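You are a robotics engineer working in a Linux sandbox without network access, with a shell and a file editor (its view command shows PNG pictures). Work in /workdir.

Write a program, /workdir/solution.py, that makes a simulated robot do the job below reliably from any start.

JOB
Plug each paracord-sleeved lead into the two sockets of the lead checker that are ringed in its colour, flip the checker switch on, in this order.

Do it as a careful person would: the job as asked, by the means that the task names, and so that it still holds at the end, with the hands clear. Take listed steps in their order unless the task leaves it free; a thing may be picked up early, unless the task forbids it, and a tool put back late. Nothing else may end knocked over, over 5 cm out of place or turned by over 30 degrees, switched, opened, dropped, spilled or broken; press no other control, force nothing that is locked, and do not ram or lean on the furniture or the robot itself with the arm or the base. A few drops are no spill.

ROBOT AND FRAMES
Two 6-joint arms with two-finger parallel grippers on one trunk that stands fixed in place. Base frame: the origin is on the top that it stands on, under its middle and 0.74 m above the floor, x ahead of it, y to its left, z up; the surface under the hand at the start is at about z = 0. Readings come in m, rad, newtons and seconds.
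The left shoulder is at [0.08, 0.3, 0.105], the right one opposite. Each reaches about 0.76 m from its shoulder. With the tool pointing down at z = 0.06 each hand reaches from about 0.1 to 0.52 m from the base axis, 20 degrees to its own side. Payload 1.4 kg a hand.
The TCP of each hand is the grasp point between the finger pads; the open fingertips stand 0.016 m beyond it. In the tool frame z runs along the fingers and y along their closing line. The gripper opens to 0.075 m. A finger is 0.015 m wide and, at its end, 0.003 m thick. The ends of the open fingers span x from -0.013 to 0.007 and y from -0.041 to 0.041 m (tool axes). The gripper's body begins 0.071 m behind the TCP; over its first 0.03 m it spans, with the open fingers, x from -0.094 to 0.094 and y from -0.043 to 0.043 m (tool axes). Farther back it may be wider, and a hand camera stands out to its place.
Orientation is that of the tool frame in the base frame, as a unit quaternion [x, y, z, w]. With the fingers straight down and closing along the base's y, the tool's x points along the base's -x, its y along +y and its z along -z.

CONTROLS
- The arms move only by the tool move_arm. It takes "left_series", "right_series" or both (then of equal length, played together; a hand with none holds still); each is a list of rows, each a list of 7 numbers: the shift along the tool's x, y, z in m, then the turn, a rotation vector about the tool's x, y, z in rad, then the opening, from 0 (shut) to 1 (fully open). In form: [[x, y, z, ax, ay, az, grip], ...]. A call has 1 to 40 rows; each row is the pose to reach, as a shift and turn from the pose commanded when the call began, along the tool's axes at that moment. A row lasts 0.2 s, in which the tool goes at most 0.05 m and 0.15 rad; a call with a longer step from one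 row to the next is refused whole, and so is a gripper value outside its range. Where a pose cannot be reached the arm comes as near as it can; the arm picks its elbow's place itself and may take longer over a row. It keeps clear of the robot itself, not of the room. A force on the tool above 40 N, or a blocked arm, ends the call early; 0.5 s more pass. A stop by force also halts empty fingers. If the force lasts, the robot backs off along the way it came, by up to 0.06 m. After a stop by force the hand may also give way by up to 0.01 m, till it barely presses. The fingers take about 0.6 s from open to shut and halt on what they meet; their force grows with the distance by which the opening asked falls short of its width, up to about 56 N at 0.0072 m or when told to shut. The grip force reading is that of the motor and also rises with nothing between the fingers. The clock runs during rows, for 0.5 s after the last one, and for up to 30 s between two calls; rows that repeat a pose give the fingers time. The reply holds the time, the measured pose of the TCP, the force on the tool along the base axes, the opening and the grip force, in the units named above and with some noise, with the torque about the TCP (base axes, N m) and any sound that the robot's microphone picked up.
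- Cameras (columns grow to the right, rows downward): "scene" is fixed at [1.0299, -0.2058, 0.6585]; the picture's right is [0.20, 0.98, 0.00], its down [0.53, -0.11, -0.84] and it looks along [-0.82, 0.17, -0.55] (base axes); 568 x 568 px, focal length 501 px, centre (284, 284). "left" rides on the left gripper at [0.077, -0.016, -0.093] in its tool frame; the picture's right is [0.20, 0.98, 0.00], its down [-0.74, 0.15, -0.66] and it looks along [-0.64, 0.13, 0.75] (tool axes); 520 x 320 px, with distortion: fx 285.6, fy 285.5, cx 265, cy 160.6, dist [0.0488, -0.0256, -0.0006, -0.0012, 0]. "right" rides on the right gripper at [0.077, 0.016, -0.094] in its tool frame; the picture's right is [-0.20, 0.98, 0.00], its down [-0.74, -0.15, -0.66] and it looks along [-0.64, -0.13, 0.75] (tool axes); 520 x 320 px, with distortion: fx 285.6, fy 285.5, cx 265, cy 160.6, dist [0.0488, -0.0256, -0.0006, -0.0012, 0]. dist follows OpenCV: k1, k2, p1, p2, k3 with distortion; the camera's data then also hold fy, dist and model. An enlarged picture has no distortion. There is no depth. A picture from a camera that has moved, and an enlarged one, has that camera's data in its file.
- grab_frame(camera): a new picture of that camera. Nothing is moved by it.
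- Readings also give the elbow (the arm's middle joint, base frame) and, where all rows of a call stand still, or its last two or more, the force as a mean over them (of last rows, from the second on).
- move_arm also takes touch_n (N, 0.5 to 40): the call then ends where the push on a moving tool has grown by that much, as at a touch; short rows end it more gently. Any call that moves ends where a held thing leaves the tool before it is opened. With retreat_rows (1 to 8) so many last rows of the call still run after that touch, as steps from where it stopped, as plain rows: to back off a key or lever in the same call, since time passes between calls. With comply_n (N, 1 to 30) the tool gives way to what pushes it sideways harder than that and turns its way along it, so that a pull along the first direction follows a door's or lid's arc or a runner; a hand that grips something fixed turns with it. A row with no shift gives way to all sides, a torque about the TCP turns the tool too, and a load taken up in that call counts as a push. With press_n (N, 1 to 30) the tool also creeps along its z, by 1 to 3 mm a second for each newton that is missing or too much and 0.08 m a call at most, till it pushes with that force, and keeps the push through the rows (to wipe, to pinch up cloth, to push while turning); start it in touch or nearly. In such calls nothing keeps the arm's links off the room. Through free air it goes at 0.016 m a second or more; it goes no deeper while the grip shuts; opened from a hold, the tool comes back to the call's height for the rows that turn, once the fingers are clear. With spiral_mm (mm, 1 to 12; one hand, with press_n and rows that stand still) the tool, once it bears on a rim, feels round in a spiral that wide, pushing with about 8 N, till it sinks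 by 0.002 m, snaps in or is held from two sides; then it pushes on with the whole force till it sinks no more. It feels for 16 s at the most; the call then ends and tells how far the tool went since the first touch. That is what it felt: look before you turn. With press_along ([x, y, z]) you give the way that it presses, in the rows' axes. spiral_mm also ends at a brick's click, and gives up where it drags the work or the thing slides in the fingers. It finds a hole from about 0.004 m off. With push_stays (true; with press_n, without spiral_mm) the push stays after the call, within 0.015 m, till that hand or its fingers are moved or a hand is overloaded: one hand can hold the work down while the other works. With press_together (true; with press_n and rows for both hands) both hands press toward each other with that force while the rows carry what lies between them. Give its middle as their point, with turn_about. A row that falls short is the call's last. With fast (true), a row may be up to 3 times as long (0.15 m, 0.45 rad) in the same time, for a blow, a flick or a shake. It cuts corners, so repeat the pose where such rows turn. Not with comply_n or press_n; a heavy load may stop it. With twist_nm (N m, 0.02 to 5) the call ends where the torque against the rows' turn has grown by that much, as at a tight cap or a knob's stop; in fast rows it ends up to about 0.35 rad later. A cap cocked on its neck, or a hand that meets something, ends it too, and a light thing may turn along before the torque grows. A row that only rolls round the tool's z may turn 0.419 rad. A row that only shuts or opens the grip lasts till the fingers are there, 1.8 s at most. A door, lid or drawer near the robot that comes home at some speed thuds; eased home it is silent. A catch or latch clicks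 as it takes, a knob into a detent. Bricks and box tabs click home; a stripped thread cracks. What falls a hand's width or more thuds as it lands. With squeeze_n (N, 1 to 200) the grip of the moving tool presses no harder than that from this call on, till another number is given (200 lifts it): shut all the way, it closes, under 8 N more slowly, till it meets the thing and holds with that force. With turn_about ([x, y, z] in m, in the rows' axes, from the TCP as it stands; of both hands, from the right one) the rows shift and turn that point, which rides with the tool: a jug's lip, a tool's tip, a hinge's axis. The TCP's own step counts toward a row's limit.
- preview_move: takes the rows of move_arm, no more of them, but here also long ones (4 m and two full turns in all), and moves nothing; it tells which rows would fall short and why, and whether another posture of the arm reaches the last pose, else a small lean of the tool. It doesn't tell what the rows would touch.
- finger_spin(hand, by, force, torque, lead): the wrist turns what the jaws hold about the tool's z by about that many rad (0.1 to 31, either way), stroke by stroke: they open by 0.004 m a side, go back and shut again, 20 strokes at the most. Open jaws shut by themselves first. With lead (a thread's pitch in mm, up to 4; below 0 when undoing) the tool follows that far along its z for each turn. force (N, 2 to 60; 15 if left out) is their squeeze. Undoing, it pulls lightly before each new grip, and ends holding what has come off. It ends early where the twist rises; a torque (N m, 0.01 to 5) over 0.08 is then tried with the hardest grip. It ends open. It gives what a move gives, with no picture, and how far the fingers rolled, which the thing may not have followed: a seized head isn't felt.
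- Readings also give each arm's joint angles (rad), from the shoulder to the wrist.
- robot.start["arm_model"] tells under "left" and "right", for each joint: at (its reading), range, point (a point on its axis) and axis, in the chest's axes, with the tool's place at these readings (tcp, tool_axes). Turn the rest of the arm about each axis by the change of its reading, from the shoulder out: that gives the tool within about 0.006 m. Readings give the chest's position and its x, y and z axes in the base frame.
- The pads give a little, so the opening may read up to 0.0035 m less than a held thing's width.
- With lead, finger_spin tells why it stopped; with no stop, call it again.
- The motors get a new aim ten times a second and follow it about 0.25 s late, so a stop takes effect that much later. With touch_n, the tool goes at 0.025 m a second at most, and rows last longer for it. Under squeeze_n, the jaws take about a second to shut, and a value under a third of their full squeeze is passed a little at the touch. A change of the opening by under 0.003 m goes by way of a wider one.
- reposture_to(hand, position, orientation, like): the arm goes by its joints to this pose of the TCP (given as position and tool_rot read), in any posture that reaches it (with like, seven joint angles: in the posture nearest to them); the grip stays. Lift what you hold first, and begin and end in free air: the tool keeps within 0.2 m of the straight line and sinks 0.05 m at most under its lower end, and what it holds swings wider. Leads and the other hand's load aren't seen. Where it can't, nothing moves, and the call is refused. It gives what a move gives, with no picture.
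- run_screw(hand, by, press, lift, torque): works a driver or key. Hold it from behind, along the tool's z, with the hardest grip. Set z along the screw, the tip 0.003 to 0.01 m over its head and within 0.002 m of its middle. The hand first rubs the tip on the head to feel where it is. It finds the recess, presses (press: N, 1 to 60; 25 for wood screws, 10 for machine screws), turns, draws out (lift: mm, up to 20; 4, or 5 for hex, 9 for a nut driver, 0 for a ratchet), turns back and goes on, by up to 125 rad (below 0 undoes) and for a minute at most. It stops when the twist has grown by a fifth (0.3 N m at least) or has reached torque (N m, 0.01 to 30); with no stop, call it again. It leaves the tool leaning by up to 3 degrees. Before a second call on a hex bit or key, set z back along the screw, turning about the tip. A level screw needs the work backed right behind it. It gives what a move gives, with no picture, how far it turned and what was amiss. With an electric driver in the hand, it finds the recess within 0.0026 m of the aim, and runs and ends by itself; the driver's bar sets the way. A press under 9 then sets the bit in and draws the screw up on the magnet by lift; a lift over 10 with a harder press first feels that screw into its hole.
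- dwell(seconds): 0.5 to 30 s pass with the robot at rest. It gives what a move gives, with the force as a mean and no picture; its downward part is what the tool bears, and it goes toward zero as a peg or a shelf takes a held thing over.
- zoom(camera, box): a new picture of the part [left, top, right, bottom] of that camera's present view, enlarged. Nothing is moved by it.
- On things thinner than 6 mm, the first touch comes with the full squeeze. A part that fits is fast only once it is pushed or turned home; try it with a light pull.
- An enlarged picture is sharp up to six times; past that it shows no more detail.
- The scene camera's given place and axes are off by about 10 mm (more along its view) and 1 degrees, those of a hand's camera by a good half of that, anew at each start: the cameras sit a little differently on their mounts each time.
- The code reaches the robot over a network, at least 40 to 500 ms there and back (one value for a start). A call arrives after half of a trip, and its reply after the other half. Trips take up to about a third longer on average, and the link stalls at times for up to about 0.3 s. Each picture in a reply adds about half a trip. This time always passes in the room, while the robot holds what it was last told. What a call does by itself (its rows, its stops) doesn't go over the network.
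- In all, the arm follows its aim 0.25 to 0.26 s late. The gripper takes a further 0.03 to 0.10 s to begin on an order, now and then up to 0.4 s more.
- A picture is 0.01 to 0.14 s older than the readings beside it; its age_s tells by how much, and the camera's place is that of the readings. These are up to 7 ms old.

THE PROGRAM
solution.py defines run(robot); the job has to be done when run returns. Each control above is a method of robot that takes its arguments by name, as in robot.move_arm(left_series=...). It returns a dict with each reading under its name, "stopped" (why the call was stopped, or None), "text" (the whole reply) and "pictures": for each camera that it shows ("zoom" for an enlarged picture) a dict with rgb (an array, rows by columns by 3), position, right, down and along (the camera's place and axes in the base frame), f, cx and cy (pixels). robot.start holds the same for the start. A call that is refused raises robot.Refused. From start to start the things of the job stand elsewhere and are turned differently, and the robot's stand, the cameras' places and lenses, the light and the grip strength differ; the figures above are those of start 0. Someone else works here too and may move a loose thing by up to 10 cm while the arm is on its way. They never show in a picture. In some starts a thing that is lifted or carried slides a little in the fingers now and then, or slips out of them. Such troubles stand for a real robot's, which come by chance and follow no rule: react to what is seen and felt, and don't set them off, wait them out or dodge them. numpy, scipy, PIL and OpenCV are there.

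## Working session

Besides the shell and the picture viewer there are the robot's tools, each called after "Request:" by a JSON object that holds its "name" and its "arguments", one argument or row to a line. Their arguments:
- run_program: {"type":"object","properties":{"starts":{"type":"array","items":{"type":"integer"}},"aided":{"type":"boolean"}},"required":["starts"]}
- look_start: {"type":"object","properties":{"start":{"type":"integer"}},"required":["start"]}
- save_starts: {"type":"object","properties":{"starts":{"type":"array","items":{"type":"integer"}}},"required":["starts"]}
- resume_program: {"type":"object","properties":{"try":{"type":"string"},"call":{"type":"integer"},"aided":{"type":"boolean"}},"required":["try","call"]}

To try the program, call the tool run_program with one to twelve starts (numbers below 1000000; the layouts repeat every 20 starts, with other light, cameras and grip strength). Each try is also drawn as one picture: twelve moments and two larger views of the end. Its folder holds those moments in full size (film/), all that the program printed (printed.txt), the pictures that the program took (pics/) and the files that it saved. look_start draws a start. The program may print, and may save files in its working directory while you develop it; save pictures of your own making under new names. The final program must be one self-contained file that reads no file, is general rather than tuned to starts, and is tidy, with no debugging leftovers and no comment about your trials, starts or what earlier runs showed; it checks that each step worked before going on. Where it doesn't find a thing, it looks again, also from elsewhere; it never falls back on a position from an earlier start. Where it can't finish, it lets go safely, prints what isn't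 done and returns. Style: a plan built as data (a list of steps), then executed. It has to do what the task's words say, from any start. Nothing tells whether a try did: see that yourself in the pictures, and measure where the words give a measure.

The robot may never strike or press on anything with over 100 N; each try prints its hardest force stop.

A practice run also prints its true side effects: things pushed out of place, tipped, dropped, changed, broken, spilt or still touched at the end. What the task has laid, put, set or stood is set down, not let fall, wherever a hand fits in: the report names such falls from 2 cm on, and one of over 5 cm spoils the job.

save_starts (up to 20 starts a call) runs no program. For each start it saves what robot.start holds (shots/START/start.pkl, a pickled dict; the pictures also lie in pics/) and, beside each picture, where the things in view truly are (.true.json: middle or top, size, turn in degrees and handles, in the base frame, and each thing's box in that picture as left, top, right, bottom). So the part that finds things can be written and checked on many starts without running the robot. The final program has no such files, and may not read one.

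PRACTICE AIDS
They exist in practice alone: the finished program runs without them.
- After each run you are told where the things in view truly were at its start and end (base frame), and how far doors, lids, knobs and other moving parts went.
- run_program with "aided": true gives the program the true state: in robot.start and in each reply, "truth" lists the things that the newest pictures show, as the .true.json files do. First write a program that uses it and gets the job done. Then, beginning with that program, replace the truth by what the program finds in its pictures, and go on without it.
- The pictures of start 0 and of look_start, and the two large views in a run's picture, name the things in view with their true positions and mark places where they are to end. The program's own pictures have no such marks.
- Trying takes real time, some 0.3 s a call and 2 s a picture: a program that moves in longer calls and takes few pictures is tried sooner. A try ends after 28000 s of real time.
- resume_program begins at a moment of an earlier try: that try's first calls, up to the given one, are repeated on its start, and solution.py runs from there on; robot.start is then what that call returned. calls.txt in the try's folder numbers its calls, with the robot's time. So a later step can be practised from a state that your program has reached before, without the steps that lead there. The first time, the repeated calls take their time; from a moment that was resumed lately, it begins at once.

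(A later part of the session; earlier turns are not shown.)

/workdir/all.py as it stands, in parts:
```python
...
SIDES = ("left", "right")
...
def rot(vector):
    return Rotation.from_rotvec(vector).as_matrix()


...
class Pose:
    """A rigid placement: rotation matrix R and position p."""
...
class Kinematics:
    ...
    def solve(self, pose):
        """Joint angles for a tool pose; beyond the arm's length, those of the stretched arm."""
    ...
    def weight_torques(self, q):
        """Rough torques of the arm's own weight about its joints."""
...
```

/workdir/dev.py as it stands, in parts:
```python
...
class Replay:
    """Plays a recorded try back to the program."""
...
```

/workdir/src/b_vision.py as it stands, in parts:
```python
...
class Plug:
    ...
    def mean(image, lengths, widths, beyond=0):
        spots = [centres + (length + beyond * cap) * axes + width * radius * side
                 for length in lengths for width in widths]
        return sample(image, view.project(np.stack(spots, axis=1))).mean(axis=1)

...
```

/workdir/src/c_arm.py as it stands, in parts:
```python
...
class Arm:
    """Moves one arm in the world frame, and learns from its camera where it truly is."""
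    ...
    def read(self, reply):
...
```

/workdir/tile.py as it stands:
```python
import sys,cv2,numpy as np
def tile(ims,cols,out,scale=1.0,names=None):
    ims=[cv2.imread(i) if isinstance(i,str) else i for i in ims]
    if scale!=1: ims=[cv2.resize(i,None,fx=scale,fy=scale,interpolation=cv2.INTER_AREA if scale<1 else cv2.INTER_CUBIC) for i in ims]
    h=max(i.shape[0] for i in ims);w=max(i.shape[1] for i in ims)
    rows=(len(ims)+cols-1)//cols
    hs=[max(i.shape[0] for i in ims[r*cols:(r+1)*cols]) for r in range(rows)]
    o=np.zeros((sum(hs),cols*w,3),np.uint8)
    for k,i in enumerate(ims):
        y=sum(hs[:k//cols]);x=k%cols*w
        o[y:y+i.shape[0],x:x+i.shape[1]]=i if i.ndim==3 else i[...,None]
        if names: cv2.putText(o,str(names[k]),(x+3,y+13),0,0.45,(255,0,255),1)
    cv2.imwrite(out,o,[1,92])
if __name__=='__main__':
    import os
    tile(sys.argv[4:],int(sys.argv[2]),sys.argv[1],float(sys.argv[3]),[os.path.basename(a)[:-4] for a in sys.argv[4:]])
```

```bash
cd /workdir && cat runs/009*/log.txt | sed 's/np.float64//g;s/array//g'| cut -c1-170
```

```text
settle 1 [ 3.06 -3.22  5.17 -7.61 -0.16 -5.78] ((0.40963068301771816), ([ 8.07,  1.08, -0.61]), ([ 4.59, -4.43]))
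settle 1 [ 1.99 -3.86  8.35 -5.19 -1.15  0.28] ((0.2992432923654075), ([ 7.12, -0.48, -0.9 ]), ([-1.18, -1.46]))
settle 2 [ 0.94 -0.5   4.18 -4.34 -0.17 -5.66] ((0.23397309540566022), ([ 7.7 ,  0.48, -0.87]), ([ 4.21, -1.1 ]))
settle 2 [ -0.13  -4.55  13.44 -10.58  -0.15  -6.59] ((0.5620286873117524), ([ 7.08, -0.13, -1.93]), ([ 5.38, -2.08]))
-1 -3 free [ 0.49 -2.05 -2.03] pressed F 4.1 [-0.19 -1.83 -2.18] [-4.12 -4.47]
0 -3 free [ 1.16 -0.78 -1.87] pressed F 4.0 [-0.52 -0.64 -1.71] [-7.2 -4.8]
1 -3 free [ 2.08 -0.27 -2.53] pressed F 4.3 [-0.34  0.08 -3.13] [-8.2  -4.97]
-2 -2 free [ 0.76 -3.74 -2.13] pressed F 4.1 [-0.39 -4.33 -1.92] [-8.23 -2.16]
-1 -2 free [ 2.06 -3.24 -1.93] pressed F 4.1 [-0.26 -3.12 -1.18] [-6.2  -4.46]
0 -2 free [ 1.76 -1.7  -1.88] pressed F 4.0 [-0.4  -1.5  -1.83] [-5.15 -1.32]
1 -2 free [ 3.12 -0.12 -1.5 ] pressed F 3.0 [-3.48  0.63  0.45] [-0.96 15.63]
2 -2 free [ 0.63  1.71 -1.57] pressed F 2.6 [-4.27  0.56  0.38] [-5.44 20.51]
-3 -1 free [ 0.33 -2.68  0.63] pressed F 3.9 [-0.42 -3.58  0.02] [-6.38  0.93]
-2 -1 free [ 1.36 -3.12 -0.28] pressed F 4.3 [-0.18 -3.13 -0.59] [-8.22 -5.73]
-1 -1 free [ 2.11 -2.63 -0.63] pressed F 3.7 [-0.25 -3.49  0.46] [-6.99  0.43]
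0 -1 free [ 1.7  -2.46  0.27] pressed F 3.5 [-3.87  0.51  0.36] [-0.06  9.35]
1 -1 free [-0.28 -0.65 -0.16] pressed F 3.1 [-3.38  0.54  0.48] [-3.92 13.43]
2 -1 free [ 0.63  1.45 -0.54] pressed F 3.4 [-4.47  0.72  0.54] [-5.    9.23]
3 -1 free [ 1.04  1.39 -0.4 ] pressed F 3.4 [-3.68  0.73  0.54] [-5.97  9.45]
-3 0 free [-0.29 -3.68  0.26] pressed F 4.3 [-0.12 -3.73  0.4 ] [-8.42 -6.28]
-2 0 free [ 1.31 -4.65  0.11] pressed F 4.3 [-0.06 -3.73  0.3 ] [-6.16 -5.84]
-1 0 free [ 0.62 -4.07 -0.08] pressed F 3.6 [-0.41 -3.74  1.33] [-5.02  2.43]
0 0 free [ 1.6  -2.48  0.19] pressed F 4.7 [-0.29 -2.32 -0.5 ] [-6.25 -8.69]
1 0 free [ 1.97 -1.62 -0.41] pressed F 4.2 [-0.39 -1.65  0.84] [-8.11 -6.29]
2 0 free [ 1.72 -0.64  0.36] pressed F 3.6 [-3.57  0.76  0.99] [-3.03  7.96]
3 0 free [ 0.89  0.87 -0.07] pressed F 3.6 [-4.03  0.89  0.45] [-8.    7.52]
-3 1 free [-0.08 -3.53  0.68] pressed F 4.0 [-0.55 -4.28  2.  ] [-9.38 -3.  ]
-2 1 free [ 2.01 -4.15  0.83] pressed F 4.5 [-0.32 -4.34  0.92] [-9.24 -8.  ]
-1 1 free [ 1.86 -3.67  0.39] pressed F 4.5 [-0.1  -3.19  0.24] [-8.22 -6.57]
0 1 free [ 1.57 -1.76  0.01] pressed F 4.5 [-0.2  -1.93  0.17] [-4.2  -4.68]
1 1 free [ 1.6  -1.88  0.31] pressed F 3.9 [-2.93  0.62  0.77] [-1.09  7.08]
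2 1 free [ 1.41  0.75 -0.13] pressed F 3.9 [-4.    0.72  0.36] [-4.05  7.78]
3 1 free [1.4  1.21 0.76] pressed F 3.6 [-3.48  1.06  0.83] [-4.94  9.87]
-2 2 free [ 0.68 -3.26  1.33] pressed F 4.1 [-0.31 -3.78  1.39] [-7.4  -1.45]
-1 2 free [ 2.59 -2.78  1.38] pressed F 4.4 [-0.17 -2.37  1.38] [-4.21 -5.24]
0 2 free [ 1.42 -2.2   1.68] pressed F 4.6 [-0.22 -2.1   0.84] [-8.09 -6.56]
1 2 free [ 2.38 -1.4   0.69] pressed F 4.3 [-2.    0.8   0.68] [-4.16  0.78]
2 2 free [1.42 0.94 1.59] pressed F 4.1 [-1.18  0.76  1.72] [-6.02  1.19]
-1 3 free [-0.2  -2.5   1.84] pressed F 4.7 [-0.29 -2.98  1.34] [-8.49 -6.72]
0 3 free [ 1.59 -2.35  1.63] pressed F 4.4 [-0.28 -1.86  2.46] [-8.21 -5.61]
1 3 free [ 0.15 -2.41  2.62] pressed F 4.7 [-0.63 -0.13  1.88] [-3.25 -7.49]
((1.0879053546388895), ([ 0.36, -2.1 , -2.37]), ([-3.58, -8.86])) [ 2.   -0.01 -0.1 ]
((2.896413251354395), ([-0.78, -1.32, -1.63]), ([-8.04, -8.49])) [3.9  0.08 0.  ]
((3.8442067776730875), ([-0.76, -1.3 , -2.05]), ([-8.34, -9.34])) [ 2.99 -1.02 -0.6 ]
((5.925461591923955), ([-0.24, -0.83, -1.75]), ([ -8.23, -13.74])) [6.3  0.07 0.9 ]
((8.007242567800079), ([ 0.18, -0.64, -1.74]), ([ -8.94, -13.93])) [ 7.6   0.96 -0.6 ]
((9.974513848495596), ([ 0.35, -0.05, -2.15]), ([-5.34, -9.25])) [ 8.2   0.86 -1.7 ]
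((12.050702530619722), ([ 0.88,  0.2 , -1.82]), ([ -5.98, -12.37])) [11.7   0.74 -1.3 ]
((14.640251924021062), ([ 1.71,  0.59, -2.2 ]), ([ -4.9 , -19.27])) [12.8   0.84 -2.2 ]
((16.77916910839417), ([ 1.84,  0.75, -2.48]), ([ -6.8 , -11.46])) [13.5  -0.97 -4.3 ]
((18.982885048929422), ([ 2.47,  1.08, -2.57]), ([ -6.28, -12.73])) [15.4  -0.48 -2.5 ]
relaxed ((0.5642538466163467), ([ 2.06, -2.14, -1.53]), ([ 0.52, -2.24]))
open ((0.5408940636358748), ([ 2.09, -1.85, -1.42]), ([-0.48, -3.01]))
real 318.3105809688568 cpu 3.428126649
```

```bash
cd /workdir && cat > t18.py <<'E'
from dev import *
np.set_printoptions(precision=1)
for run in sys.argv[1:]:
  for side in SIDES:
    r=Replay(run);a=Arm(r,side);chain=a.reading;D=[];L=[];E=[];T=[]
    for i,(n,k,rep) in enumerate(r.calls,1):
        if isinstance(rep,str) or f'{side}_series' not in k: continue
        if rep['stopped']:break
        a.read(rep)
        rows=np.array(k[f'{side}_series'],float);P=chain@Pose(rot(rows[:,3:6]),rows[:,:3]);chain=P[-1];Q=a.kin.solve(P)
        if len(Q)<6 or a.width<0.02: continue
        D.append(Q[-1]-Q[-5]);L.append(Q[-1]-a.q);E.append(chain.p-a.reading.p);T.append(a.kin.weight_torques(a.q))
    D=np.array(D);L=np.array(L)*1e3;T=np.array(T);print(run,side,len(D),'pos err mean',np.mean(E,0)*1e3,'sd',np.std(E,0)*1e3)
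    for j in range(6):
        A=np.c_[np.ones(len(D)),np.tanh(D[:,j]/.01)];c=np.linalg.lstsq(A,L[:,j],rcond=None)[0];print('   ',j,c,'res %.1f'%np.std(L[:,j]-A@c),'raw %.1f'%np.std(L[:,j]),end=';')
    print()
E
python3 t18.py 007_start0 007_start2 005_start0
```

```text
007_start0 left 16 pos err mean [-0.   0.1  0.4] sd [0.8 1.  0.8]
    0 [1.  1.6] res 2.8 raw 3.1;    1 [-1.1  2.6] res 3.5 raw 4.2;    2 [0.9 1.8] res 4.9 raw 5.1;    3 [-1.   4.3] res 4.1 raw 5.6;    4 [-1.5  5.9] res 2.3 raw 4.7;    5 [0.6 4.6] res 4.9 raw 6.3;
007_start0 right 20 pos err mean [0.2 0.6 0.2] sd [0.7 0.9 1.1]
    0 [1.2 0.6] res 2.9 raw 2.9;    1 [0.1 1.9] res 4.5 raw 4.8;    2 [-0.2  1.2] res 6.5 raw 6.5;    3 [-1.3  3.3] res 5.7 raw 6.3;    4 [0.8 5.6] res 3.7 raw 5.7;    5 [-2.2  5.2] res 4.0 raw 6.2;
007_start2 left 16 pos err mean [0.2 0.1 0.7] sd [0.7 0.9 1.1]
    0 [-0.3  1. ] res 2.2 raw 2.4;    1 [-0.5  2.9] res 2.5 raw 3.6;    2 [-0.8  0.6] res 3.5 raw 3.5;    3 [1.1 1.6] res 5.3 raw 5.4;    4 [0.5 5.8] res 1.9 raw 4.5;    5 [-1.1  5.7] res 5.2 raw 7.2;
007_start2 right 20 pos err mean [0.3 0.4 0.4] sd [0.9 1.1 0.9]
    0 [ 0.4 -0.5] res 2.5 raw 2.5;    1 [2.9 5.3] res 4.6 raw 6.8;    2 [-6.2  6. ] res 7.7 raw 9.6;    3 [4.2 5.6] res 5.7 raw 7.6;    4 [2.  4.7] res 3.5 raw 4.9;    5 [0.2 5.7] res 3.7 raw 6.4;
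005_start0 left 14 pos err mean [ 0.5 -0.5  0.5] sd [0.9 1.3 1.3]
    0 [-0.1  1.5] res 3.4 raw 3.7;    1 [2.  4.6] res 2.5 raw 4.9;    2 [-5.3  4.2] res 5.2 raw 6.4;    3 [0.4 2.5] res 4.3 raw 4.9;    4 [-0.   6.1] res 1.5 raw 5.0;    5 [1.3 2. ] res 3.5 raw 4.0;
005_start0 right 15 pos err mean [0.2 0.2 0.3] sd [1.3 0.9 1.1]
    0 [0.2 0.5] res 3.3 raw 3.3;    1 [1.6 1.4] res 5.3 raw 5.5;    2 [-2.9  0.3] res 8.5 raw 8.5;    3 [1.2 2.3] res 5.7 raw 6.1;    4 [0.6 4.5] res 2.0 raw 4.1;    5 [-1.1  6.3] res 4.7 raw 7.7;
```

```bash
cd /workdir && cat src/d_job.py | sed -n 1,75p
```

```text
# ---------------------------------------------------------------- the job

KNOB_LOW, KNOB_HIGH = np.array([-0.033, 0.012, 0.07]), np.array([-0.017, 0.028, 0.089])
CLUTTER_Z = 0.04            # cords and loose plugs lie below this
CARRY_Z = 0.06              # height of a carried plug
LANE_X = 0.1                # its distance from the front plate
STANDOFF = 0.006            # gap between pin and socket while aiming
TABLE_GAP = 0.0008          # between the fingertips and the table
GRASP_GAP, RELEASE_GAP = 0.012, 0.007       # opening beyond the barrel's width


class Bench:
    """The robot at the checker: what it knows of the scene, and the steps of the job."""

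    def __init__(self, robot):
        self.robot = robot
        self.arms = [Arm(robot, side) for side in SIDES]
        self.scene = Lens.of(robot.start["pictures"]["scene"])
        self.gain = white_balance(robot.start["pictures"]["scene"])
        self.colours, self.kinds = [], {}
        self.filled = set()
        self.tiles = []
        self.random = np.random.default_rng(0)

    def look(self, point=None, radius=None):
        return photograph(self.robot, "scene", self.scene, self.gain, point, radius)

    def other(self, arm):
        return self.arms[1 - self.arms.index(arm)]

    # -- getting about

    def gaps(self, points, floor):
        """How far points are from a level, the checker, its knob and the plugs in it."""
        gaps = [points[..., 2] - floor, box_gaps(points, CASE_LOW, CASE_HIGH), box_gaps(points, KNOB_LOW, KNOB_HIGH) - 0.003]
        gaps += [segment_gaps(points, SOCKETS[i], SOCKETS[i] + 0.034 * EX) - self.kinds[self.colours[i]][0]
                 for i in self.filled]
        return np.min(gaps, axis=0)

    def clearance(self, arm, q, opening, floor=0.0):
        """The room round an arm in these postures."""
        middles, radii = arm.balls(q, opening)
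        return (self.gaps(middles, floor) - radii).min(axis=-1)

    def apart(self, arm, q, other_q):
        """The room between an arm in these postures and the other arm in its one."""
        other = self.other(arm)
        middles, radii = arm.balls(q, arm.opening)
        coarse = (radii > 0.008) | (radii < 0.002)
        gaps = [(length(middles[..., coarse, :] - middle) - radii[coarse]).min(axis=-1) - radius
                for middle, radius in zip(*other.balls(other_q, other.width)) if not 0.002 < radius < 0.008]
        return np.min(gaps, axis=0)

    def route(self, arm, goal):
        """A clear joint path for the empty hand, or None."""
        here = arm.pose
        for level, back in ((0, 0), (0.1, 0), (0.14, 0), (0.18, 0), (0.18, 0.2), (0.24, 0), (0.24, 0.3)):
            stops = [arm.leaned(pose.shifted(max(level - pose.p[2], 0) * EZ + back * (arm.base - pose.p) * [1, 1, 0]))
                     for pose in (here, goal)]
            try:
                angles = arm.track(stops + [goal] if level else [goal])
            except Setback:
                continue
            rooms = np.array([self.clearance(arm, angles, arm.opening, -1), self.apart(arm, angles, self.other(arm).q),
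                              self.clearance(arm, angles, arm.opening, CLUTTER_Z), arm.ease(angles) + 0.051])
            places = arm.pose_of(angles).p
            wanted = np.minimum(*(rooms[:, [end]] - 0.002 + 0.3 * np.maximum(length((places - places[end])[:, :2]) - 0.005, 0)
                                  for end in (0, -1)))
            if np.all(rooms >= np.minimum(wanted, 0.02 if len(arm.sightings) > 1 else 0.05)):
                return angles
        return None

    def travel(self, arm, goal, settle=False):
```

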